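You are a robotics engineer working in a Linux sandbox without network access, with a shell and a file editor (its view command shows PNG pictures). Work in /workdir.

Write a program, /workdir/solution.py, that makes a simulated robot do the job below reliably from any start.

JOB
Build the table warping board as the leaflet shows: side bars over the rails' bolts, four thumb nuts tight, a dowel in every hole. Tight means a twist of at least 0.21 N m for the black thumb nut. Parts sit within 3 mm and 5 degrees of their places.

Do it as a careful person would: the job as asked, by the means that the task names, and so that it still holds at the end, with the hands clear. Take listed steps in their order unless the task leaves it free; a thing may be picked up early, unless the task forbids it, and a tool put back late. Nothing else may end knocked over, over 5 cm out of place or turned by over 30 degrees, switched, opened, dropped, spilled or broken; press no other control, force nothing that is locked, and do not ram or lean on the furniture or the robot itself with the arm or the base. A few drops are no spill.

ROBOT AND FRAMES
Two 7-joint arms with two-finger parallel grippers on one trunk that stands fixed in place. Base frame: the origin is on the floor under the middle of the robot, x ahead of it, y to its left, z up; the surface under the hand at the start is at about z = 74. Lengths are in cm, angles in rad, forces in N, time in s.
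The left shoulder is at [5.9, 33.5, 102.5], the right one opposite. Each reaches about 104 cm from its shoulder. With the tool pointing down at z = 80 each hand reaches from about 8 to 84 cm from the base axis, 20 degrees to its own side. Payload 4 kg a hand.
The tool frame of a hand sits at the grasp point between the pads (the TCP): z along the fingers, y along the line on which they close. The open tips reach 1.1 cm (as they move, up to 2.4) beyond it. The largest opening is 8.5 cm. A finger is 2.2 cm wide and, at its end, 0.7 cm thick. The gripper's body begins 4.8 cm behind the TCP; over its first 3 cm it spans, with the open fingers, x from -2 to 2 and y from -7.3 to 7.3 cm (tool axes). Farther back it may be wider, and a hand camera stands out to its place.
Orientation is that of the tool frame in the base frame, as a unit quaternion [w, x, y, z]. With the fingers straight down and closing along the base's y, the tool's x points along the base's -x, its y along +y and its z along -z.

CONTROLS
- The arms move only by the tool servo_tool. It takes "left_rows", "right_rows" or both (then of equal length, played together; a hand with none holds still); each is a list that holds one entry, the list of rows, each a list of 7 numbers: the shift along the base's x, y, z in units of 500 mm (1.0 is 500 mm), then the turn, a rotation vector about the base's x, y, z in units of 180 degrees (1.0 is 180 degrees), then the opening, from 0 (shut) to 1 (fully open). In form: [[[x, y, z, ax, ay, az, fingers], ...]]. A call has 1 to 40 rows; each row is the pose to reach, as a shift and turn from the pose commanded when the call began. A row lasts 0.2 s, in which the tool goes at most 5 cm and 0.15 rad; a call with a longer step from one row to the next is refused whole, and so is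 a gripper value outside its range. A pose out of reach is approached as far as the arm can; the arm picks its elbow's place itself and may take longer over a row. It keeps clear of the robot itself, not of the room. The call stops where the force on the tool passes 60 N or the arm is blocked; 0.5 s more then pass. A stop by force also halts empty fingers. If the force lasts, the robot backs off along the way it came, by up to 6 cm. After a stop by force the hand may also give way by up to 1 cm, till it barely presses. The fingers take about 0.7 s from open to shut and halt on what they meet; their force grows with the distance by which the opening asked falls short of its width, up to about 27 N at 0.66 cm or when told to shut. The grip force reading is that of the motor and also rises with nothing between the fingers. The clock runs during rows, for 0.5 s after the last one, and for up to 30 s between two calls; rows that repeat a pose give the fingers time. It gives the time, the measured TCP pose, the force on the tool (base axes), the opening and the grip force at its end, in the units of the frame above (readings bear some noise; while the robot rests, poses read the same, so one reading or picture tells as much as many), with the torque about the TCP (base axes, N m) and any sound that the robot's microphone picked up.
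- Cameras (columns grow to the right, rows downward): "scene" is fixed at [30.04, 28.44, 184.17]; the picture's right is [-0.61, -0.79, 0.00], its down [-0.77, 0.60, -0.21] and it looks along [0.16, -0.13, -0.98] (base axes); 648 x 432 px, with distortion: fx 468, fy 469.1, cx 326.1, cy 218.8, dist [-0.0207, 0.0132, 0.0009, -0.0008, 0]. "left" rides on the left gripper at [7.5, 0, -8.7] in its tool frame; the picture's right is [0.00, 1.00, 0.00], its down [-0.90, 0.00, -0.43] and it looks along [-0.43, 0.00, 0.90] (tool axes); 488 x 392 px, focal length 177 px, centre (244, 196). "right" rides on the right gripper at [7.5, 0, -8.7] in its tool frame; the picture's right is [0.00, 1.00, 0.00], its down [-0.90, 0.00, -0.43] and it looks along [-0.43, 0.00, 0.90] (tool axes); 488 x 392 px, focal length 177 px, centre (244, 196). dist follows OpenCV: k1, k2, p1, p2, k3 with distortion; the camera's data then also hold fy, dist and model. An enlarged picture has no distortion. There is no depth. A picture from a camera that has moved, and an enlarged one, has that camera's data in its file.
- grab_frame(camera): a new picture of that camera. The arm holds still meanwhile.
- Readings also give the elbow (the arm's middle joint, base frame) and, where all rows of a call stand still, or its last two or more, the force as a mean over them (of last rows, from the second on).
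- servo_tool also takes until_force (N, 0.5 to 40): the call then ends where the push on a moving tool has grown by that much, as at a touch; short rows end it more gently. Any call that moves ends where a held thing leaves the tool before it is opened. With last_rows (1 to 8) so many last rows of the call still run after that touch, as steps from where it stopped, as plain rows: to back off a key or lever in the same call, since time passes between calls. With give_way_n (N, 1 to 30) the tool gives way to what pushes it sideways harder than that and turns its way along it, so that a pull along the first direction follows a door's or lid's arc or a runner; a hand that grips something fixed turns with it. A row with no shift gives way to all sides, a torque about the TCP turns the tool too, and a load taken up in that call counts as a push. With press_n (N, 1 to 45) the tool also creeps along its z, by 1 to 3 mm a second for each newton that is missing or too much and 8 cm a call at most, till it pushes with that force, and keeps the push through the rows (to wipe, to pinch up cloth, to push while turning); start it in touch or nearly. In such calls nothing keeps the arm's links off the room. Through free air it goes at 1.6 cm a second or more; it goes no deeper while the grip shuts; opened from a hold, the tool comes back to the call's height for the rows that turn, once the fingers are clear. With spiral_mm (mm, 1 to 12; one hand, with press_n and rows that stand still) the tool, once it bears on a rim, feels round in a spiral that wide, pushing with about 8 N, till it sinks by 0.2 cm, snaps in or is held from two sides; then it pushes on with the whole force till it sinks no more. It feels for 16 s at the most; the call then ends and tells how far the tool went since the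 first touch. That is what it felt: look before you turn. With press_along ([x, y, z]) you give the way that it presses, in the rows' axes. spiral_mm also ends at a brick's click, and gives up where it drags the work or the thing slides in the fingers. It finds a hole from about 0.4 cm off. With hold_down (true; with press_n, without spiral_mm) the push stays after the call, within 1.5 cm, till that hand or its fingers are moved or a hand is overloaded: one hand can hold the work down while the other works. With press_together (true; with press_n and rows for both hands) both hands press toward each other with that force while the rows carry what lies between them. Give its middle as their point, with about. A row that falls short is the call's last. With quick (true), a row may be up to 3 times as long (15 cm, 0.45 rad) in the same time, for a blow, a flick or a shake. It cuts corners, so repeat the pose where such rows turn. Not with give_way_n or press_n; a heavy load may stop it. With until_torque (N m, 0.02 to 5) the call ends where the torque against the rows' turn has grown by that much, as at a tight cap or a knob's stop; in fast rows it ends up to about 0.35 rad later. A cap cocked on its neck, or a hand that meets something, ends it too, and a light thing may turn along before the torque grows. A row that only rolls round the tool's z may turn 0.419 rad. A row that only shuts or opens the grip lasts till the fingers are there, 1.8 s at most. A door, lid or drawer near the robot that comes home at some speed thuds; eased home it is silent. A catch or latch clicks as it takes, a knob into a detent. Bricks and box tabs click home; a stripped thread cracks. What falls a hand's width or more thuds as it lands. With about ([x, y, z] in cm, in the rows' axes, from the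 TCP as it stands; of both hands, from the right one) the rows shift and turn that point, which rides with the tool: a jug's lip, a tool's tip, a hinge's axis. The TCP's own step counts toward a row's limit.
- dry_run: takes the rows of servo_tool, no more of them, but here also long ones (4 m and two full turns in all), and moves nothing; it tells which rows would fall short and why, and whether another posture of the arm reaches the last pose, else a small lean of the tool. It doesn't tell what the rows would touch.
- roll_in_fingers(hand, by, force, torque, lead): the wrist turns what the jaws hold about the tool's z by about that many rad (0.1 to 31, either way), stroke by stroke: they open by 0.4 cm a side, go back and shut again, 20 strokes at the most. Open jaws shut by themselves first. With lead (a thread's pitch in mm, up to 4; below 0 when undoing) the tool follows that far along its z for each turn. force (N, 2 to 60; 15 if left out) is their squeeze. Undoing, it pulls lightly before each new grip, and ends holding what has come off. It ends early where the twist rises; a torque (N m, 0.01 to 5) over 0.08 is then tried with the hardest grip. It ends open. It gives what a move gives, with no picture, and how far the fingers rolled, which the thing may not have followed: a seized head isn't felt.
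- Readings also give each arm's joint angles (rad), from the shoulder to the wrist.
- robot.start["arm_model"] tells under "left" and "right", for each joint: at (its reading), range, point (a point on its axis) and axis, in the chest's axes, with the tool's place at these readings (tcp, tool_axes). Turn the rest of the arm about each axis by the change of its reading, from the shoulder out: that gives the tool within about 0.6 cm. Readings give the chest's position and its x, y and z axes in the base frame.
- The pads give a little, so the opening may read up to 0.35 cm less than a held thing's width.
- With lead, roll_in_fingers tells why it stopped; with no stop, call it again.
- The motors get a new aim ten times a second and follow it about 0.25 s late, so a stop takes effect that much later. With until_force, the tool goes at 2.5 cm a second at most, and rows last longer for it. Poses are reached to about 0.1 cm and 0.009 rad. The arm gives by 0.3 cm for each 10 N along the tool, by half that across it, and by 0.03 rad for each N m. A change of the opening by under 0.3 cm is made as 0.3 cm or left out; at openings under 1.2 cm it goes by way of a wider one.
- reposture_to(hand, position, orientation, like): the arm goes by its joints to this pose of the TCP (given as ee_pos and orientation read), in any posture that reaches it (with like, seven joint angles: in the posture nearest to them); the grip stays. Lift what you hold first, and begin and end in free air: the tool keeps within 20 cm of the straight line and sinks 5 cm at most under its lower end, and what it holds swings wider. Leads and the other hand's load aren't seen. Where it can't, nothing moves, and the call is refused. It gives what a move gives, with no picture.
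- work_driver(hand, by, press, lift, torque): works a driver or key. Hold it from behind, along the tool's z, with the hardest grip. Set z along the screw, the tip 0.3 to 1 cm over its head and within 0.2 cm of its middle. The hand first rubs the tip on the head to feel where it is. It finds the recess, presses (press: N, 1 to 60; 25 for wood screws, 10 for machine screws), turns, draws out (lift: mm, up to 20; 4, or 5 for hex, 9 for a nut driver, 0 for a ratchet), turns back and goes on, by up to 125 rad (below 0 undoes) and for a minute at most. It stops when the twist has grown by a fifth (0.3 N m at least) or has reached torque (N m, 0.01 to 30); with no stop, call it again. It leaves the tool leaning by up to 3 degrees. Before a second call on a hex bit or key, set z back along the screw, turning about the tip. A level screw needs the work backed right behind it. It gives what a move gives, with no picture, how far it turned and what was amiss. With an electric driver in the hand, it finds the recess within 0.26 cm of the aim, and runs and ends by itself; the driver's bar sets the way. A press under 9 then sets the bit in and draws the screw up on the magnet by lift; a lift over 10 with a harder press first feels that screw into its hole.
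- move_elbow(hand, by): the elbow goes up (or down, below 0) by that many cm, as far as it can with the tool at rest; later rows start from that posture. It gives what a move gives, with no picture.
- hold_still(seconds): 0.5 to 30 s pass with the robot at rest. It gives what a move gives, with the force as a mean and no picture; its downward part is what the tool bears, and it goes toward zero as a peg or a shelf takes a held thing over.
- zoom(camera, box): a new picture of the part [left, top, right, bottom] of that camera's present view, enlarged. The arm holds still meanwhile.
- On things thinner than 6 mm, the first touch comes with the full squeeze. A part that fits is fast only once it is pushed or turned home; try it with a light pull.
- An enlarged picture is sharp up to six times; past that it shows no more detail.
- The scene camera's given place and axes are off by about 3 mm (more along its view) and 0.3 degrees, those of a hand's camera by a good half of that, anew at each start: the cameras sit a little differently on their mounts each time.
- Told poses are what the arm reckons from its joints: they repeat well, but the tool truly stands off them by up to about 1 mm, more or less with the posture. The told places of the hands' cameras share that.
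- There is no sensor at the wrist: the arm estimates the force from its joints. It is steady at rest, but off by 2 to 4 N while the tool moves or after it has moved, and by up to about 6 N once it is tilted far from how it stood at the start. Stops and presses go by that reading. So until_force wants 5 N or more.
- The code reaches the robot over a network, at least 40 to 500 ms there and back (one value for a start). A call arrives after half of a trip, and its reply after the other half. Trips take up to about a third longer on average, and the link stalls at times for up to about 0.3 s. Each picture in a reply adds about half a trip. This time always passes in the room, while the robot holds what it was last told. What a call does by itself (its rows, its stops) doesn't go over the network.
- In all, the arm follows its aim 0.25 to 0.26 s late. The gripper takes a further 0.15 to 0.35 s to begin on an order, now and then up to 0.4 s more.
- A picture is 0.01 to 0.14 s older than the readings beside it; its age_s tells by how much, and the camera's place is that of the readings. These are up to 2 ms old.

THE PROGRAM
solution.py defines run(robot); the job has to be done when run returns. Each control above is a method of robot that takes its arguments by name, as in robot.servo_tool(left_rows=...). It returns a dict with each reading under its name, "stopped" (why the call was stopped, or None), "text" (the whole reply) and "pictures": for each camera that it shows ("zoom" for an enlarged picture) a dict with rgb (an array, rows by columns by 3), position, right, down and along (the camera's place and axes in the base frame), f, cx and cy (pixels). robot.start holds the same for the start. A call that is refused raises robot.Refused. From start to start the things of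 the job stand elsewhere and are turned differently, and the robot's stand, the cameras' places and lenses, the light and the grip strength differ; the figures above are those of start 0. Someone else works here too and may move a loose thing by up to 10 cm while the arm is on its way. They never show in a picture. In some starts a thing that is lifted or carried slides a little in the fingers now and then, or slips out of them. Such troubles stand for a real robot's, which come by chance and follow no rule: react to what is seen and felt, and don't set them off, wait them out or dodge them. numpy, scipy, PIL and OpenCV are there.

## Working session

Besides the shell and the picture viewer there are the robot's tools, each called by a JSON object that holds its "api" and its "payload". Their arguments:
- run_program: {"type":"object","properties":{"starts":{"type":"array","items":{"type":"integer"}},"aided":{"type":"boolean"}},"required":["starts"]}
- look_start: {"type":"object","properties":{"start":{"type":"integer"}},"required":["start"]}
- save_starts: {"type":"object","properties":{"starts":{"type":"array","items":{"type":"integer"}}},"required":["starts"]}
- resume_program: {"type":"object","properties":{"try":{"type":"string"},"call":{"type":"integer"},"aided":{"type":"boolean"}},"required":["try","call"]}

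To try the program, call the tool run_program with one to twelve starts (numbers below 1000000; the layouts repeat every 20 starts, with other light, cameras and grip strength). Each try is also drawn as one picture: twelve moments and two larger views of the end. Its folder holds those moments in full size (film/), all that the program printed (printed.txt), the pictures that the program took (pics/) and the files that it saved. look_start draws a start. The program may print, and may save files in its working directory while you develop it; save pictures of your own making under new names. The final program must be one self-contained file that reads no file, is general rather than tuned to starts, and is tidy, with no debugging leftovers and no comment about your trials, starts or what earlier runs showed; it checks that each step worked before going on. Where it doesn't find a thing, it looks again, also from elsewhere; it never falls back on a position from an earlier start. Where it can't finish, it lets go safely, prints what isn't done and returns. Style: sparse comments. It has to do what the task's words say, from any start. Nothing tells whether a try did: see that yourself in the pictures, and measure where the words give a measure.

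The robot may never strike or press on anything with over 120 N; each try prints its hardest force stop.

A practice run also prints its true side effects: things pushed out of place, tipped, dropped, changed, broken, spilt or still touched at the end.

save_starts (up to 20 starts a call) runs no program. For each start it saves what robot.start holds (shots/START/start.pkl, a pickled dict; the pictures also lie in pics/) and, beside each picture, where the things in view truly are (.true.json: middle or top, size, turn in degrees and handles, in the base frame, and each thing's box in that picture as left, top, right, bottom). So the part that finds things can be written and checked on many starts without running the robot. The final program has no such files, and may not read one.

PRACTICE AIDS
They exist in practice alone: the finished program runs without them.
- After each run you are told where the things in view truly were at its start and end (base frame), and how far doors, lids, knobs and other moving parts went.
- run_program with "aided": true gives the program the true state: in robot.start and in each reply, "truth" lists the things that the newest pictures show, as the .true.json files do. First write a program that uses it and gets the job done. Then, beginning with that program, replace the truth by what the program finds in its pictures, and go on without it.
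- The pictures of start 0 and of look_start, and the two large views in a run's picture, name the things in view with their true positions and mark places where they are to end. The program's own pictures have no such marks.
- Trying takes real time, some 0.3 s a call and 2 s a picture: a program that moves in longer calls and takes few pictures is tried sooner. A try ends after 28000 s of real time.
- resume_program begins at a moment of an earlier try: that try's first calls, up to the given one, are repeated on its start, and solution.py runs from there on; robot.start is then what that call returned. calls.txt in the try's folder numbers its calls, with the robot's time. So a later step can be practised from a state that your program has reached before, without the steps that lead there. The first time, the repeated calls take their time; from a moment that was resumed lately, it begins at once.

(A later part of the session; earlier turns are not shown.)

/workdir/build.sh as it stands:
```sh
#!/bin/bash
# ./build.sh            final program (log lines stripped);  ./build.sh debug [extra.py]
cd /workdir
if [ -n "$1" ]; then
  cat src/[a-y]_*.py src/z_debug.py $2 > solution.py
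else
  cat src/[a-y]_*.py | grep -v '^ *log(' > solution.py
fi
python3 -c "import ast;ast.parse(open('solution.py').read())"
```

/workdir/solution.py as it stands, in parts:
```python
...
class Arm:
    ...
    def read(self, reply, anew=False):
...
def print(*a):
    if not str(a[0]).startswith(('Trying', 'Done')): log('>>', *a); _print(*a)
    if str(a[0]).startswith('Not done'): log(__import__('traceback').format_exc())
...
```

```bash
cd /workdir && cat src/g_bench.py src/h_frame.py src/k_run.py
```

```text
CLEAR_HEIGHT = 90.5
LOOKOUTS = np.array([(44, 45), (44, 15), (44, -20), (58, 45), (58, 15), (58, -20), (32, 15), (34, -16), (34, 50),
                     (44, 68), (44, -42)], float)
RACK_TOP = TABLE + RACK_FOOT + DOWEL_LENGTH


class Bench:
    """The two arms and what is known of the things on the table."""

    def __init__(self, robot):
        self.robot = robot
        self.arms = self.left, self.right = Arm(robot, "left"), Arm(robot, "right")
        self.left.partner, self.right.partner = self.right, self.left
        self.beams = {}
        self.rack, self.rack_body = np.zeros((0, 3)), np.zeros((0, 3))
        self.standing, self.nuts, self.backdrop = np.zeros((0, 3)), np.zeros((0, 4)), np.zeros((0, 4))

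    def attempt(self, step, recover, tries):
        """Runs a step until it goes through; a fit that has nothing to go by (ValueError) is a setback too."""
        for count in range(tries):
            try:
                if count:
                    recover()
                return step()
            except (Trouble, ValueError, self.robot.Refused) as setback:
                log("TROUBLE", setback, *([] if isinstance(setback, Trouble) else [__import__("traceback").format_exc()]))
                if count == tries - 1:
                    raise
                print(f"Trying again: {setback}.")

    @property
    def middle(self):
        return self.beams["head"] * MIDDLE

    def over_frame(self, points, margin=0.0):
        return np.all(np.abs(self.middle.inverse()(points))[:, :2] < np.add([18, 14], margin), 1)

    def nearest_arm(self, point):
        return max(self.arms, key=lambda arm: min(arm.reach_margin(point), 6) + 2 * arm.calibrated
                   - 0.01 * apart(arm.pos, point))

    def lookout(self, place):
        """Takes a hand high over a place, or as near to that as it gets."""
        arm = self.left if place[1] > 0 else self.right
        arm.travel(arm.pose(at_height(place, 108), PI), 100, opening=FULL_OPENING)
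        return arm

    def lookouts(self, near):
        """Takes a hand to one lookout after the other, the nearest first."""
        for place in LOOKOUTS[np.argsort(apart(LOOKOUTS, near))]:
            yield self.lookout(place)

    def let_go(self):
        """Sets down whatever the hands hold and takes them up."""
        for arm in self.arms:
            if arm.holds:
                arm.move(rest=5)
            if arm.holds:
                arm.lower(TABLE + 2.7, speed=2.5)
                arm.grip(arm.width + 1.2)
            if arm.pos[2] < CLEAR_HEIGHT:
                arm.rise(CLEAR_HEIGHT - arm.aim[2])

    def carry(self, arm, load, routes, skip=None):
        """Takes the load (points in the tool's frame) by the lowest of the routes, so that it could not fall far."""
        width, obstacles = arm.width, self.obstacles(skip)
        body = np.vstack([np.reshape(load, (-1, 3)), hand_skin(width) + tip_depth(width) * UP])
        for again in (False, True):
            if again:
                arm.unwind()
            poses = min((low_route([arm.aim, *route], body, obstacles) for route in routes),
                        key=lambda poses: np.sum(poses[:, 2] - poses[:, 2].min() + 4)
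                        + 100 * sum(not arm.at_ease(pose) for pose in poses))
            log("carry", len(poses), poses[:, 2].round(1).tolist())
            arrived = arm.follow(poses[:1], speed=5)
            arm.check_hold(width, "load")
            arrived = arrived and arm.follow(poses[1:], speed=12)
            arm.check_hold(width, "load")
            if arrived:
                return
            if arm.reply["stopped"] or skip:
                break
        raise Trouble("a load could not be brought along its way")

    def drag(self, arm, pose, stroke):
        """Sets the shut fingertips on top of a thing and draws it along."""
        arm.go(pose + [0, 0, 1.2, 0, 0, 0], CLEAR_HEIGHT, opening=0, speed=12)
        arm.lower(pose[2] - 1.0, speed=1.0)
        arm.rise(-0.2)
        arm.move(arm.aim[:3] + stroke, speed=2, until_force=20)
        arm.rise(3, speed=4)

    def pick_out(self, name, views):
        """The best match for a beam in the pictures that is not one of the other beams."""
        shape = SHAPES[name]
        taken = [pose(SHAPES[other].spine()) for other, pose in self.beams.items() if other != name]
        found = [result for view in views for result in find_beams(view, shape, TABLE + BOARD / 2)]
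        for score, pose in sorted(found, key=lambda result: -result[0]):
            spine = pose(shape.spine())[:, None]
            if score > 0.7 and all(np.median(apart(spine, other).min(1)) > 2 for other in taken):
                return pose
        return None

    def measure(self, arm, name, pose):
        """A beam's exact pose from close above, or None if it is not there."""
        shape = SHAPES[name]
        arm.go(arm.viewpoint(pose(THICK * UP), 16, arm.yaw_near(pose.pos, pose.yaw + PI / 2, PI)), CLEAR_HEIGHT)
        view = arm.look(pose(shape.corners), 2.0)
        covered = shape is not BAR and any(
            apart(bar(BAR.spine())[:, None], pose(shape.spine()[[0, -1]])).min() < 1.5
            for other, bar in self.beams.items() if other in BAR_PLACES)
        return fit_beam(view, shape, pose, covered)

    def locate(self, name):
        """Looks for a beam where it was last seen, then all around."""
        last = self.beams.get(name)
        pose = last and self.measure(self.left, name, last)
        lookouts = self.lookouts(last.pos if last else LOOKOUTS[0])
        while pose is None:
            arm = next(lookouts, None)
            if arm is None:
                raise Trouble(f"the {SHAPES[name].name} is nowhere to be seen")
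            guess = self.pick_out(name, [arm.look()])
            pose = guess and self.measure(self.left, name, guess)
        log("located", name, pose.pos.round(3).tolist(), np.degrees(pose.yaw).round(2), round(pose.tilt, 3))
        self.beams[name] = pose
        return pose

    def view_frame(self, arm, margin=1.5):
        middle = self.middle
        yaw = arm.yaw_near(middle.pos, middle.yaw + PI / 2, PI)
        arm.go(arm.viewpoint(middle(THICK * UP), 27, yaw, 3.5), CLEAR_HEIGHT, opening=FULL_OPENING)
        return arm.look(middle([[x, y, THICK] for x in (-18, 18) for y in (-14, 14)]), margin)

    def measure_frame(self, view, bars):
        """Measures the rails and these bars against each other in one picture; tells whether all were there."""
        names, poses, found = ("head", "foot", *bars), {}, True
        for name in names:
            shape, pose = SHAPES[name], self.beams[name]
            pose = best_near(view, shape, Pose.flat(at_height(pose.pos, TABLE), pose.yaw))
            poses[name], inliers = fit_edges(view, shape, pose, LEVEL, shape.uppermost if bars else None)
            found &= borne_out(shape, inliers) and abs(poses[name].pos[2] - TABLE) < 0.45
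        if found:
            level = np.mean([poses[name].pos[2] for name in bars or names])
            for name, pose in poses.items():
                self.beams[name] = fit_edges(view, SHAPES[name], Pose.flat(at_height(pose.pos, level), pose.yaw),
                                             ON_TABLE, SHAPES[name].uppermost, (0.15, 0.1))[0]
        log("frame", found, self.beams["head"].pos.round(2).tolist(), np.degrees(self.beams["head"].yaw).round(2), *[(name, (self.beams["head"].inverse() * self.beams[name]).pos[:2].round(2).tolist(), float(np.degrees(wrap(self.beams[name].yaw - self.beams["head"].yaw, PI / 2)).round(2))) for name in names[1:]])
        return found

    def follow_frame(self):
        """Finds the joined frame anew, close to where it was or else farther off; gives the picture."""
        arm, searches = self.nearest_arm(self.middle(30 * UP)), ((12.0, 0.8), (3.0, 0.3), (0.6, 0.15))
        for margin, first in ((1.5, 1), (13, 0)):
            view, pose = self.view_frame(arm, margin), self.middle
            for reach, step in searches[first:]:
                pose = best_near(view, FRAME, pose, reach, step)
            pose, inliers = fit_edges(view, FRAME, pose, reaches=(0.3, 0.2))
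            log("follow", first, pose.pos, np.degrees(pose.yaw).round(2), inliers[FRAME.groups < 0].mean())
            if inliers[FRAME.groups < 0].mean() > 0.65 and abs(pose.pos[2] - TABLE) < 0.45:
                change = pose * self.middle.inverse()
                self.beams.update({name: change * beam for name, beam in self.beams.items()})
                return view
        raise Trouble("the frame is not where it was")

    def foot_errors(self):
        """How far the foot rail's bolts are off their places, along and across the head rail."""
        bolts = [[16, 0, 0], [-16, 0, 0]]
        return np.abs((self.beams["head"].inverse() * self.beams["foot"])(bolts) - FOOT_PLACE(bolts)).max(0)[:2]

    def survey(self):
        """Gets a first idea of where everything is; gives the pictures."""
        views = [View(arm.lens, arm.pos, arm.mount) for arm in self.arms]
        views += [self.lookout(place).look() for place in LOOKOUTS[2::-1]]
        for name in SHAPES:
            pose = self.pick_out(name, views[3:])
            if pose is not None:
                self.beams[name] = pose
        return views

    def around(self, point, distance, half):
        """Pictures of a place from three sides."""
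        arm, views = self.nearest_arm(point + distance * UP), []
        pose = arm.viewpoint(point, distance)
        for shift in ((0, 0, 0), (-8, 7, 0), (-8, -7, 0)):
            arm.travel(pose + np.r_[tool_axes((pose[3], 0, 0)) @ shift, 0, 0, 0], CLEAR_HEIGHT, opening=FULL_OPENING)
            views.append(arm.look(point, half))
        return views

    def scan_rack(self, centre):
        """Notes the dowels that stand around a place, apart from those in the frame."""
        for _ in range(5):
            centre = at_height(centre, RACK_TOP)
            tops = spot_standing_dowels(self.around(centre, 19, 14), centre, 16)
            if self.beams.get("foot") and len(self.standing):
                tops = tops[~self.over_frame(tops)]
            self.rack = tops[apart(tops, np.median(tops, 0)) < 15] if len(tops) else tops
            log("rack", len(self.rack), self.rack[:, :2].round(1).tolist())
            if not 0 < len(self.rack) < DOWEL_COUNT - len(self.standing) or apart(self.rack.mean(0), centre) < 1:
                break
            centre = self.rack.mean(0)
        for a, b in itertools.combinations_with_replacement(self.rack, 2):
            if apart(a, b) < 7 and apart(self.rack_body, (a + b) / 2).min(initial=9) > 1:
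                self.rack_body = np.vstack([self.rack_body, at_height((a + b) / 2, TABLE + 2.6)])

    def find_rack(self):
        """Looks for the rack where it was last seen, then all around."""
        last = self.rack_body.mean(0) if len(self.rack_body) else LOOKOUTS[2]
        for place in (last, *LOOKOUTS[np.argsort(apart(LOOKOUTS, last))]):
            self.scan_rack(place)
            if len(self.rack):
                return
        raise Trouble("no dowel is to be seen")

    def note_nut(self, top, score=2.0):
        """Keeps the place of what may be a loose nut and how much it looks like one."""
        self.nuts = np.vstack([self.nuts[apart(self.nuts, top) > 2], np.r_[top, score]])

    def spot_nuts(self, arm):
        """Notes what looks like a nut in enlarged pictures from where the hand is."""
        tall = self.backdrop[self.backdrop[:, 3] > TABLE + 6]
        for ahead, aside in itertools.product((11, -5), (-9, 9)):
            view = arm.look(at_height(arm.pos + [ahead, aside, 0], TABLE), 12)
            for top, score in zip(*spot_nuts(view, TABLE + 1.8)):
                known = self.nuts[apart(self.nuts, top) <= 2, 3].max(initial=0.7)
                if score > known and top[0] > 20 and apart(tall, top).min(initial=9) > 1.5:
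                    log("nut?", top, score)
                    self.note_nut(top, score)

    def obstacles(self, skip=None):
        """Everything known as upright cylinders."""
        parts = [self.dowels(), self.backdrop, cylinders(self.rack_body, 2.7),
                 cylinders(self.nuts[self.nuts[:, 3] > 0.85, :3] + 0.2 * UP, NUT_RADIUS + 0.2)]
        for name, pose in self.beams.items():
            if name != skip:
                parts.append(cylinders(pose(SHAPES[name].spine()), 2.1))
                if name not in BAR_PLACES:
                    parts.append(cylinders(pose([[x, 0, THICK + NUT_HEIGHT] for x in (-16, 16)]), NUT_RADIUS))
        return np.vstack(parts)

    def dowels(self):
        return cylinders(np.vstack([self.rack, self.standing]), DOWEL_RADIUS + 0.05)


class FrameWork:
    """Lays out the rails and sets the side bars over their bolts."""

    def __init__(self, bench):
        self.bench, self.arm, self.beams = bench, bench.left, bench.beams
        self.site, self.unfinished = None, None
        self.laid, self.homes, self.trim = [], {}, np.zeros(3)

    def build(self):
        bench = self.bench
        ground = Ground(TABLE)
        for view in bench.survey():
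            ground.add(view)
        bench.find_rack()
        bench.spot_nuts(bench.lookout(bench.rack.mean(0) - [8, 0, 0]))
        bench.attempt(lambda: calibrate(self.arm, bench.locate("right"), CLEAR_HEIGHT), bench.let_go, 3)
        head = bench.locate("head")
        self.site = choose_site(ground, head, bench.rack, bench.arms)
        log("site", self.site.pos, np.degrees(self.site.yaw))
        if "left" in self.beams and self.beams["left"].pos[1] < self.beams["right"].pos[1]:
            self.beams.update(left=self.beams["right"], right=self.beams["left"])
        for _ in range(16):
            if bench.attempt(self.advance, bench.let_go, 8):
                bench.backdrop = ground.backdrop(head, self.site.pos[0] + 4)
                return
        raise Trouble("the frame does not come together")

    def advance(self):
        """Does the next thing that the frame lacks; tells whether it is complete."""
        bench = self.bench
        if self.unfinished:
            bench.locate(self.unfinished[0])
            self.shift(*self.unfinished)
        in_place = "foot" in self.beams and bench.foot_errors().max() < 1
        if not (in_place and bench.measure_frame(bench.view_frame(self.arm), self.laid)):
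            for name in ("head", "foot", *self.laid):
                bench.locate(name)
        self.laid = [name for name in self.laid if self.seated(name)]
        loose = [name for name in BAR_PLACES if name not in self.laid]
        amiss = self.rail_amiss()
        if amiss:
            rails = np.vstack([self.beams[rail](HEAD.spine()) for rail in ("head", "foot")] + [amiss[1](HEAD.spine())])
            for name in loose:
                if name in self.homes and apart(bench.locate(name)(BAR.spine())[:, None], rails).min() < 4.5:
                    return self.shift(name, self.homes[name])
            return self.shift(*amiss)
        if loose:
            name = loose[0]
            self.homes.setdefault(name, bench.locate(name))
            first, second = self.bolts(name)
            self.shift(name, Pose.flat((first + second) / 2, np.arctan2(*(first - second)[1::-1])), True)
        return not loose

    def bolts(self, bar):
        return np.array([self.beams[rail](BAR_PLACES[bar].pos * [1, 0, 0]) for rail in ("head", "foot")])

    def seated(self, bar):
        ends = self.beams[bar]([[-12, 0, 0], [12, 0, 0]])
        return apart(ends[:, None], self.bolts(bar)).min(0).max() < 0.3 and ends[:, 2].max() < TABLE + 0.6

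    def rail_amiss(self):
        """A rail that is not in its place, with that place; None if both are."""
        head = self.beams["head"]
        if not self.laid and (apart(head(HEAD.corners), self.site(HEAD.corners)).max() > 0.7 or head.tilt > 0.012):
            return "head", self.site
        along, across = self.bench.foot_errors()
        if along < 0.15 and across < (0.08, 0.14, 0.25)[len(self.laid)]:
            return None
        if max(along, across) < 0.4 and not self.homes:
            self.trim -= 0.6 * ((head.inverse() * self.beams["foot"]).pos - FOOT_PLACE.pos) * [1, 1, 0]
        return "foot", head * FOOT_PLACE * Pose.flat(self.trim, 0)

    def shift(self, name, goal, over_bolts=False):
        """Takes a beam to its goal."""
        arm, shape, pose = self.arm, SHAPES[name], self.beams[name]
        self.unfinished = name, goal, over_bolts
        goals = [goal, goal * Pose.flat([0, 0, 0], PI)] if shape is BAR else [goal]
        yaws = arm.yaw_near(pose.pos, pose.yaw, PI) + np.array([-PI, 0, PI])

        def strain(option):
            turn = wrap(option[1].yaw - pose.yaw) + option[2]
            ends = option[0] - arm.easy_yaw(pose.pos), option[0] + turn - arm.easy_yaw(goal.pos)
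            return np.abs(ends).max() + 0.2 * abs(turn)

        yaw, goal, extra = min(itertools.product(yaws, goals, (0, -2 * PI, 2 * PI)), key=strain)
        held = self.pick(name, yaw)
        end = arm.pose_for(goal, held, yaw + wrap(goal.yaw - pose.yaw) + extra)
        if name == "foot" and self.laid:
            arm.go(end, speed=2)
        else:
            self.carry(name, held, end)
            held = arm.hand.inverse() * fit_held_beam(arm.look(arm.pos - UP, 9), shape, arm.hand * held)
            self.set_down(shape, goal, held, over_bolts)
        self.beams[name], self.unfinished = goal, None
        if over_bolts:
            self.laid.append(name)
        arm.grip(5.0)
        arm.rise(5)

    def pick(self, name, yaw):
        """Grips a beam by its middle, or near that where there is more room; gives its pose in the hand."""
        arm, shape, pose = self.arm, SHAPES[name], self.beams[name]
        pose = pose if pose.tilt > 0.02 else Pose.flat(pose.pos, pose.yaw)
        axes = pose.axes @ tool_axes((PI * round(wrap(yaw - pose.yaw) / PI), 0, 0))
        angles, obstacles = tool_angles(axes, yaw), self.bench.obstacles(skip=name)

        def worth(option):
            tips = pose([option[0], 0, 0.85])
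            reach = arm.reach_margin(tips + tip_depth(4) * UP, angles)
            return min(clearance(hand_skin(option[1]), tips, angles, obstacles), reach, 0.3) - 0.02 * abs(option[0])

        offset, opening = max(itertools.product((0, 2, -2, 4, -4, 6, -6), (5.6, 4.7)), key=worth)
        tips = pose([offset, 0, 0.85])
        grasp = tips - tip_depth(4) * axes[:, 2]
        arm.go(np.r_[grasp - 3 * axes[:, 2], angles], CLEAR_HEIGHT, opening=opening)
        if not shows(arm.look(tips, 9), shape, pose):
            raise Trouble(f"the {shape.name} has moved")
        if arm.lower(grasp, speed=2.5, force=8) > 0.4:
            raise Trouble(f"something is in the way at the {shape.name}")
        arm.grip(0)
        arm.check_hold(4.0, shape.name)
        held = arm.hand.inverse() * pose
        return Pose(held.pos * [1, 0, 1], np.round(held.axes))

    def carry(self, name, held, end):
        """Carries a beam to above its goal, and turns it where the frame leaves room."""
        arm, shape = self.arm, SHAPES[name]
        start, legs = np.r_[arm.aim[:4], 0, 0], []
        turning = abs(end[3] - start[3]) > 0.7
        if turning or abs(end[1] - start[1]) > 15:
            x, y = (self.site([0, -16, 0]) if turning else end)[:2]
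            legs = [np.r_[x, start[1:]], np.r_[x, y, start[2:]], np.r_[x, y, end[2:]]]
        along = np.arange(-shape.length / 2, shape.length / 2 + 0.1)
        try:
            self.bench.carry(arm, held([(x, y, 0) for x in along for y in (-2, 2)]), [[start, *legs, end]], name)
        finally:
            self.beams[name] = Pose.flat(at_height(arm.hand(held.pos), TABLE), (arm.hand * held).yaw)

    def set_down(self, shape, goal, held, over_bolts):
        arm = self.arm
        target = arm.pose_for(goal, held)
        hover = 0.4 + (BOLT_TOP - LAP) * over_bolts
        arm.settle(target + [0, 0, hover, 0, 0, 0], held(shape.spine()[[0, -1]]), 0.05, speed=6)
        arm.lower(target[2] - 0.3, speed=1.2)
        log("down", arm.pos[2] - target[2])
        for _ in range(2):
            if over_bolts and arm.pos[2] > target[2] + 0.4:
                arm.move(press_n=10, spiral_mm=3, rest=2)
                log("spiral", arm.pos[2] - target[2])


def run(robot):
    bench = Bench(robot)
    steps = (("the frame", FrameWork(bench).build), ("the thumb nuts", NutWork(bench).fit_all),
             ("the dowels", DowelWork(bench).fill_all))
    for index, (name, step) in enumerate(steps):
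        try:
            step()
        except Exception as trouble:
            print(f"Not done: {', '.join(name for name, _ in steps[index:])} ({trouble}).")
            break
        print(f"Done: {name}.")
    for step in (bench.let_go, bench.left.park, bench.right.park):
        try:
            step()
        except (Trouble, robot.Refused) as trouble:
            print(f"Not done: clearing the hands away ({trouble}).")
```

```bash
cd /workdir && cat src/j_dowels.py
```

```text
DOWEL_GAP, STEEPEST_HAND = 2.8, 0.97
HOLE_TO_TOP = (DOWEL_LENGTH - HOLE_DEPTH) * UP
HOLES = [(name, k) for name in ("head", "foot", "left", "right") for k in range(len(SHAPES[name].holes))]


def holding_upright(held, foot, yaw):
    """The tool pose that stands a dowel, given by its ends in the tool's frame, on a point."""
    axis = normalised(held[1] - held[0])
    angles = yaw, np.arcsin(axis[0]), np.arctan2(axis[1], -axis[2])
    return np.r_[foot - tool_axes(angles) @ held[0], angles]


def tips_of(pose):
    return pose[:3] + tip_depth(2 * DOWEL_RADIUS) * tool_axes(pose[3:])[:, 2]


def hole_near(view, point):
    """The place of an open hole near a point, and the share of its rim that shows."""
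    return fit_circle(view, np.log(np.maximum(wood_light(blurred(view.rgb, 1.0)), 0) + 6), point, HOLE_RADIUS, 1.5)


class DowelWork:
    """Takes the dowels from the rack to the holes, and stands up those that fall."""

    def __init__(self, bench):
        self.bench, self.beams = bench, bench.beams
        self.filled, self.hole = set(), HOLES[0]
        self.missed, self.tried = np.zeros((0, 3)), []
        self.skins = {opening: hand_skin(opening) for opening in (DOWEL_GAP, 1.9, 0)}

    def fill_all(self):
        self.bench.attempt(self.bench.follow_frame, self.bench.let_go, 3)
        self.bench.find_rack()
        for self.hole in 2 * HOLES:
            self.bench.attempt(self.fill, self.recover, 12)
        self.bench.attempt(self.check, self.recover, 12)

    def hole_point(self, hole):
        return self.beams[hole[0]](SHAPES[hole[0]].holes[hole[1]])

    def note(self, filled):
        self.filled = filled
        tops = [self.hole_point(hole) + HOLE_TO_TOP for hole in filled]
        self.bench.standing = np.reshape(tops, (-1, 3))

    def fill(self):
        if self.hole not in self.filled:
            point, tops = self.hole_point(self.hole), self.bench.rack
            tops = tops[np.argsort(apart(tops, point) + 100 * (self.doubts() // 2))]
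            arm, held, yaw = self.take(tops, point - HOLE_DEPTH * UP)
            point = self.insert(arm, held, point, yaw)
            if not stands_at([arm.look([point, point + HOLE_TO_TOP], 2.0)], point + HOLE_TO_TOP):
                raise Trouble("the dowel does not stand in its hole")
            self.note(self.filled | {self.hole})

    def check(self):
        """Looks over all the holes; one that has lost its dowel is filled on the next try."""
        self.fill()
        for name in SHAPES:
            points = {hole: self.hole_point(hole) for hole in HOLES if hole[0] == name}
            views = self.bench.around(np.mean(list(points.values()), 0) + 4 * UP, 20, 11)
            for hole, point in points.items():
                if not stands_at(views, point + HOLE_TO_TOP) and max(hole_near(view, point)[1] for view in views) > 0.8:
                    self.hole = hole
                    self.note(self.filled - {hole})
                    raise Trouble("a hole has lost its dowel")

    def recover(self):
        """Takes stock of the frame and the rack, and stands up a dowel that is in neither."""
        bench = self.bench
        place = min(bench.arms, key=lambda arm: arm.pos[2]).pos
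        bench.let_go()
        bench.follow_frame()
        self.note(self.filled)
        point = self.hole_point(self.hole)
        if self.hole not in self.filled and stands_at(bench.around(point + 4 * UP, 20, 8), point + HOLE_TO_TOP):
            self.note(self.filled | {self.hole})
        bench.scan_rack(bench.rack_body.mean(0))
        if self.lacking():
            centre = at_height(bench.middle.pos, TABLE + DOWEL_LENGTH)
            views = bench.around(centre, 19, 14)
            tops = spot_standing_dowels(views, centre, 14)
            tops = [top for top in tops[bench.over_frame(tops, -4.5)] if stands_at(views, top)]
            bench.rack = np.vstack([bench.rack, *tops])
        if self.lacking():
            if (ends := self.find_fallen(place)) is not None:
                self.stand_up(ends)
            elif not len(bench.rack):
                bench.find_rack()

    def doubts(self):
        """How often each of the standing dowels has not been there at a close look."""
        return np.sum(cdist(self.bench.rack, self.missed) < 0.7, 1)

    def lacking(self):
        return len(self.filled) + np.sum(self.doubts() < 2) < DOWEL_COUNT

    def standing_pose(self, arm, held, foot, other=None):
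        """A pose clear of all else with the dowel upright on a point, to go with another pose; or None."""
        if abs(holding_upright(held, foot, 0)[4]) > STEEPEST_HAND:
            return None
        obstacles = self.bench.obstacles()
        obstacles = obstacles[apart(obstacles, foot) > 1.5]
        for turn in sorted(np.linspace(-2.2, 2.2, 23), key=abs):
            pose = holding_upright(held, foot, arm.easy_yaw(foot) + turn)
            if (arm.can_work(pose, pose[2] + 6) and (other is None or arm.can_turn(other, pose))
                    and clearance(self.skins[DOWEL_GAP], tips_of(pose), pose[3:], obstacles) > 0.4 + abs(pose[4])):
                return pose
        return None

    def take(self, tops, foot):
        """Draws the first of these dowels that can be stood on a point; gives the arm, its hold and a yaw for there."""
        for pitch, arm in itertools.product((0, 0.15, -0.15, 0.3, -0.3, 0.45, 0.6), self.bench.arms[::-1]):
            held = DOWEL_ENDS @ tool_axes((0, pitch, 0)) + 0.9 * UP
            end = self.standing_pose(arm, held, foot)
            for top in tops if end is not None else ():
                start = self.standing_pose(arm, held, top - DOWEL_LENGTH * UP, end)
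                if start is not None:
                    log("DOWEL", arm.side, top, np.degrees(start[3:5]), np.degrees(end[3]))
                    return arm, self.draw(arm, top, start), end[3]
        raise Trouble("no dowel can be brought to its place")

    def draw(self, arm, top, grasp):
        bench = self.bench
        arm.go(grasp + [0, 0, 5.5, 0, 0, 0], CLEAR_HEIGHT, opening=DOWEL_GAP)
        ends = fit_standing(arm.look(upright(top), 2.5), top, np.linspace(-1.5, 1.5, 11))
        if ends is None or apart(ends[1], top) > 0.75:
            self.missed = np.vstack([self.missed, top])
            raise Trouble("the dowel is not where it was")
        grasp[:3] += ends[1] - top
        arm.go(grasp + [0, 0, 3.6, 0, 0, 0], speed=8)
        if arm.lower(grasp[2], speed=2.5, force=8) > 0.4:
            raise Trouble("something is in the way at a dowel")
        if apart(*ends) > 0.4:
            # The fingers set a leaning dowel upright, so that it does not drag the rack along.
            lean, ends[1, :2] = (ends[1] - ends[0]) * [1, 1, 0], ends[0, :2]
            arm.move(arm.aim[:3] - lean, speed=2)
        held = self.grip(arm, ends)
        bench.rack = bench.rack[apart(bench.rack, top) > 1.5]
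        self.note({hole for hole in self.filled if apart(self.hole_point(hole), top) > 1.5})
        arm.rise(HOLE_DEPTH + 1.0, speed=5)
        return held

    def grip(self, arm, ends):
        arm.grip(0)
        arm.check_hold(2 * DOWEL_RADIUS, "dowel")
        return arm.hand.inverse()(ends) * [1, 0, 1]

    def see(self, arm, held):
        """Where the dowel now sits in the fingers."""
        ends, shown = fit_held_dowel(arm.look(arm.hand(held), 2.5), arm.hand(held))
        log("in hand", *(arm.hand.inverse()(ends) - held), round(shown, 2))
        if shown < 0.55:
            raise Trouble("the dowel cannot be made out in the fingers")
        return arm.hand.inverse()(ends)

    def carry(self, arm, held, end):
        self.bench.carry(arm, np.linspace(*held, 8) + [[[0.5, 0, 0]], [[-0.5, 0, 0]]], detours(arm.aim, end))

    def insert(self, arm, held, point, yaw):
        """Carries the dowel to a hole and pushes it home; gives the place of the hole."""
        def above(gap, aside=0.0):
            return holding_upright(held, point + gap * UP + aside, yaw)

        inward = normalised(self.bench.middle(THICK * UP) - point)
        for count in range(4):
            # The dowel shows best against the bare table inside the frame.
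            poses = [above(0, distance * inward) for distance in (7, 5, 3, 0)]
            self.carry(arm, held, max(poses, key=arm.at_ease))
            held = self.see(arm, held)
            self.carry(arm, held, above(1.5, unit(yaw)))
            arm.go(above(1.5, unit(yaw)), speed=8)
            seen, share = hole_near(arm.look(point, 3.0), point)
            log("hole", seen - point, share)
            if share < 0.4:
                raise Trouble("the hole is not where it was")
            point = seen
            arm.settle(above(0.4), [held[0]], 0.05, speed=8)
            home = above(-HOLE_DEPTH)[2]
            arm.lower(home - 0.8, speed=2.0)
            log("dowel down", arm.pos[2] - home)
            if arm.pos[2] > home + 1.0 and count:
                arm.move(press_n=8, spiral_mm=4, press_along=[0, 0, -1], rest=2)
                log("spiral", arm.pos[2] - home)
            if arm.pos[2] < home + 1.0:
                arm.lower(home - 0.8, speed=1.5, force=12)
                log("pushed", arm.pos[2] - home)
                arm.grip(DOWEL_GAP)
                arm.rise(5.5)
                return point
            arm.rise(1.5, speed=4)
        raise Trouble("the dowel does not go into its hole")

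    def could_rest(self, ends):
        """Whether a dowel could stay like this: nearly level, or else caught in the frame or the rack."""
        low, high = np.sort(ends[:, 2]) - TABLE
        caught = self.bench.over_frame(ends, 1.0).any() or (apart(self.bench.rack_body, ends.mean(0)) < 6).any()
        return low < 5 and high - low < (10.5 if caught else 5.5)

    def find_fallen(self, near):
        """The ends of a dowel that lies or leans somewhere, or None."""
        for place in (near, *(LOOKOUTS[np.argsort(apart(LOOKOUTS, near))] + [6, 0])):
            centre = at_height(place, TABLE + 1)
            guesses = spot_fallen_dowels(self.bench.around(centre, 29, 19), centre, 19)
            for guess in list(filter(self.could_rest, guesses))[:2]:
                ends = self.examine(guess, 0.4)[0]
                if ends is not None:
                    return ends
        return None

    def examine(self, guess, shift):
        """The ends of a fallen dowel from close by (None if it is not there), and all that is around it."""
        views = self.bench.around(guess.mean(0), 16.5, 9)
        ends, shown = fit_dowel(views, guess, shift, 0.05)
        log("fallen", *ends, shown)
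        grid = plane_grid(at_height(ends.mean(0), TABLE + BOARD), 8.5, 0.4)
        raised = ~np.any([bare_table(view, grid, 1.5) for view in views], 0)
        raised &= apart(grid[:, :, None], np.linspace(*ends, 30)).min(-1) > DOWEL_RADIUS + 0.3
        around = np.vstack([self.bench.obstacles(), cylinders(grid[raised], 0.2)])
        sure = likeness(shown) > 0.35 and (shown[0] > 0.8 or np.ptp(ends[:, 2]) < 5.5)
        return ends if sure and self.could_rest(ends) else None, around

    def grasps(self, ends, around):
        """Ways to take a dowel that lies or leans, best first: arm, opening, pose and its ends in the hand."""
        options = []
        for far, near in (ends, ends[::-1]):
            axis = normalised(near - far)
            yaw = np.arctan2(axis[1], axis[0])
            under = np.cross(unit(yaw + PI / 2), axis)
            for pitch, offset, depth, opening in itertools.product(
                    (0.9, 0.78, 0.65, 0.5, 0.3, 0), (1.3, 2.3, 4.5, 7), (0.9, 0.48), (DOWEL_GAP, 1.9)):
                axes = tool_axes((yaw, pitch, 0))
                tips = near - offset * axis + depth * under + 1.1 * axes[:, 0]
                if tips[2] - 1.1 * axes[2, 0] < TABLE - 0.1 or -offset * axis @ axes[:, 2] > 4.5:
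                    continue
                gap = min(clearance(self.skins[opening], tips, (yaw, pitch, 0), around, -0.1),
                          clearance(self.skins[0], tips, (yaw, pitch, 0), self.bench.dowels()))
                for arm in self.bench.arms if gap > 0.1 else ():
                    pose = np.r_[tips - tip_depth(2 * DOWEL_RADIUS) * axes[:, 2], arm.yaw_near(tips, yaw), pitch, 0]
                    if arm.can_work(pose, CLEAR_HEIGHT):
                        worth = (4 * min(gap, 0.5) + depth + 0.5 * opening - 0.1 * offset - abs(pitch - 0.75)
                                 - 5 * arm.effort(pose) - 2 * sum(np.abs(pose - bad).max() < 0.6 for bad in self.tried))
                        options.append((worth, arm, opening, pose, (np.array([far, near]) - pose[:3]) @ axes))
        return [option[1:] for option in sorted(options, key=lambda option: -option[0])]

    def to_stand(self, options):
        """The first of these grasps with which the dowel can be stood inside the frame, and that pose; or None."""
        places = self.bench.middle([[0, 0, 0], [5, 0, 0], [-5, 0, 0], [0, 3, 0], [0, -3, 0]])
        places = places[cdist(places[:, :2], self.bench.dowels()[:, :2]).min(1, initial=9) > 4]
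        for option, place in itertools.product(options, places):
            arm, _, start, held = option
            pose = self.standing_pose(arm, held, at_height(place, TABLE), start)
            if pose is not None:
                return option, pose
        return None

    def to_lie(self, options):
        """A grasp and a pose that lay the dowel inside the frame so that it can be stood up from there; or None."""
        obstacles = self.bench.obstacles()
        for along, turn in itertools.product((0, -5, 5), (0, 0.5, -0.5, 1.0, -1.0, PI / 2)):
            ends = self.bench.middle([along, 0, DOWEL_RADIUS] + np.outer([-0.5, 0.5], DOWEL_LENGTH * unit(turn)))
            if self.to_stand(self.grasps(ends, obstacles)):
                for option, (far, near) in itertools.product(options, (ends, ends[::-1])):
                    arm, opening, start, held = option
                    axis = held[1] - held[0]
                    angles = arm.yaw_near(near, np.arctan2(*(near - far)[1::-1])), np.arctan2(-axis[2], -axis[0]), 0
                    pose = np.r_[far - tool_axes(angles) @ held[0], angles]
                    if (abs(angles[1]) < STEEPEST_HAND and arm.can_work(pose, CLEAR_HEIGHT)
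                            and arm.can_turn(start, pose)
                            and clearance(self.skins[opening], tips_of(pose), angles, obstacles) > 0.5):
                        return option, pose
        return None

    def to_drag(self, ends, around):
        """How to roll or slide a dowel toward more room: arm, pose, stroke and the share of it that the dowel goes."""
        axis = normalised((ends[1] - ends[0]) * [1, 1, 0])
        side, spine, options = np.cross(UP, axis), np.linspace(*ends, 12), []
        moves = [(sign * side, lead, 2 * (1.0 - lead), 0.5) for sign in (-1, 1) for lead in (0, 0.35, 0.7)]
        moves += [(sign * axis, 0, stroke, 1.0) for sign in (-1, 1) for stroke in (4, 8, 12)]
        for move, spot, flip, arm in itertools.product(moves, (6, 3, 8), (-1, 1), self.bench.arms):
            way, lead, stroke, share = move
            tips = spine[spot] + lead * way + DOWEL_RADIUS * UP
            angles = arm.yaw_near(tips, np.arctan2(*(flip * side)[1::-1])), 0, 0
            pose = np.r_[tips + tip_depth(0) * UP, angles]
            room = room_at(spine + share * stroke * way, around, 0.3)
            if room.min() > 0.35 and arm.can_work(pose, CLEAR_HEIGHT) and all(
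                    clearance(self.skins[0], tips + k * stroke * way, angles, around) > 0.05 for k in (0, 0.5, 1)):
                worth = min(np.sort(room)[-3], 2.6) - 0.02 * stroke - 0.01 * abs(spot - 6) - 0.3 * arm.effort(pose)
                options.append((worth, arm, pose, stroke * way, share))
        return options and max(options, key=lambda option: option[0])[1:]

    def stand_up(self, ends):
        """Stands a fallen dowel on the table inside the frame; it is first moved where that takes more room."""
        for count in range(8):
            ends, around = self.examine(ends, 0.8)
            if ends is None:
                raise Trouble("the fallen dowel has moved")
            options = self.grasps(ends, around)
            standing = self.to_stand(options)
            if plan := standing or options and self.to_lie(options):
                option, pose = plan
                log("to stand" if standing else "to lie", option[0].side, *option[1:3], pose)
                ends = self.set_down(option[0], self.pick_up(*option), pose)
                if standing:
                    return
            elif count % 4 < 3 and (plan := self.to_drag(ends, around)):
                arm, pose, stroke, share = plan
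                log("drag", arm.side, pose, stroke)
                self.bench.drag(arm, pose, stroke)
                ends = ends + share * stroke
            else:
                self.make_room(ends)
        raise Trouble("the fallen dowel cannot be got at")

    def make_room(self, ends):
        """Takes away the dowel that stands nearest to a fallen one, and stands it inside the frame."""
        bench, spine = self.bench, np.linspace(*ends, 12)
        tops = np.vstack([bench.rack, bench.standing])
        gaps = apart(tops[:, None], spine).min(1)
        if gaps.min(initial=9) > 8:
            raise Trouble("the fallen dowel cannot be got at")
        places = bench.middle([[x, y, 0] for x in (-9, 9) for y in (-5, 5)])
        place = at_height(max(places, key=lambda place: apart(np.vstack([tops, spine]), place).min()
                              + 0.1 * apart(place, spine[6])), TABLE)
        log("make room", tops[gaps.argmin()], place)
        arm, held, yaw = self.take(tops[np.argsort(gaps)[:2]], place)
        self.set_down(arm, held, holding_upright(held, place, yaw))

    def set_down(self, arm, held, pose):
        """Stands or lays the dowel in the fingers on the table; gives its ends."""
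        self.carry(arm, held, pose)
        arm.lower(pose[2] - 0.8, speed=1.0)
        log("set down", arm.pos[2] - pose[2])
        ends = arm.hand(held)
        stands = apart(*ends) < 3
        arm.grip(DOWEL_GAP + 0.6 * stands)
        arm.rise(5, speed=5)
        if stands:
            self.bench.rack = np.vstack([self.bench.rack, at_height(ends[0], TABLE + DOWEL_LENGTH)])
        return ends

    def pick_up(self, arm, opening, pose, held):
        self.tried.append(pose)
        ends = Pose(pose[:3], tool_axes(pose[3:]))(held)
        arm.go(pose + [0, 0, 2.5, 0, 0, 0], CLEAR_HEIGHT, opening=opening, speed=12)
        found, shown = fit_dowel([arm.look(ends, 2.0)], ends, (0.1, 0.3, 0.1), (0.03, 0.005), arm.axes[:, 1])
        log("lies", *(found - ends), shown)
        if shown[0] > 0.35:
            pose = pose + np.r_[(found - ends)[1] @ arm.axes[:, 1] * arm.axes[:, 1], 0, 0, 0]
        arm.go(pose + [0, 0, 1.5, 0, 0, 0], speed=5)
        if arm.lower(pose[2] - 0.1, speed=1.2) > 0.55:
            raise Trouble("something is in the way at the fallen dowel")
        held = self.grip(arm, ends)
        arm.rise(1.5, speed=4)
        return held
```

```bash
cd /workdir && rm -rf bak/src_058 && cp -r src bak/src_058 && ./build.sh && wc -l solution.py && awk 'length>120 {print FILENAME": "FNR}' solution.py; grep -n "log(" solution.py | grep -v "np.log" ; grep -n "open(\|pickle\|truth\|traceback" solution.py; python3 -m pyflakes solution.py 2>&1 | head; python3 - <<'E'
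import ast,re
s=open('/workdir/solution.py').read()
t=ast.parse(s)
names=[]
for n in ast.walk(t):
    if isinstance(n,(ast.FunctionDef,ast.ClassDef)): names.append(n.name)
for n in t.body:
    if isinstance(n,ast.Assign):
        for tg in n.targets:
            names+= [x.id for x in ast.walk(tg) if isinstance(x,ast.Name)]
for n in set(names):
    if len(re.findall(r'\b'+n+r'\b',s))<2 and not n.startswith('__'): print('unused',n)
# unused locals
for f in ast.walk(t):
    if isinstance(f,ast.FunctionDef):
        st={x.id for x in ast.walk(f) if isinstance(x,ast.Name) and isinstance(x.ctx,ast.Store)}|{a.arg for a in f.args.args}
        ld={x.id for x in ast.walk(f) if isinstance(x,ast.Name) and isinstance(x.ctx,ast.Load)}
        u=st-ld-{'_','self'}
        if u: print(f.name,u)
E
grep -n "#" solution.py
```

```text
2303 solution.py
python3.13: No module named pyflakes
814:# A nut is a disc on a boss; its pose is that of the disc's free face, which is on top when it is upright.
867:    # The far side of the boss is as bright as the disc behind it.
931:# A dowel is given by its two ends; the second is the one that is gripped, GRASP_DEPTH in from it.
1090:# Places in the frame of the head rail; the bolts are listed in the order in which they get their nuts.
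1621:# How far the fingertips go past the middle of a nut, and how far they are shifted upward along their width.
1623:# A nut let go at the first five of these tilts settles upright, at the next four on its edge, at the last upside down.
1625:# The pitch is that of the hand against the nut, the gap that between the hand and other things.
1856:            # The hand gives a little toward its camera as it presses.
1901:            # A weak grip slips round a tight nut before the full twist is reached.
2076:            # The fingers set a leaning dowel upright, so that it does not drag the rack along.
2107:            # The dowel shows best against the bare table inside the frame.
```

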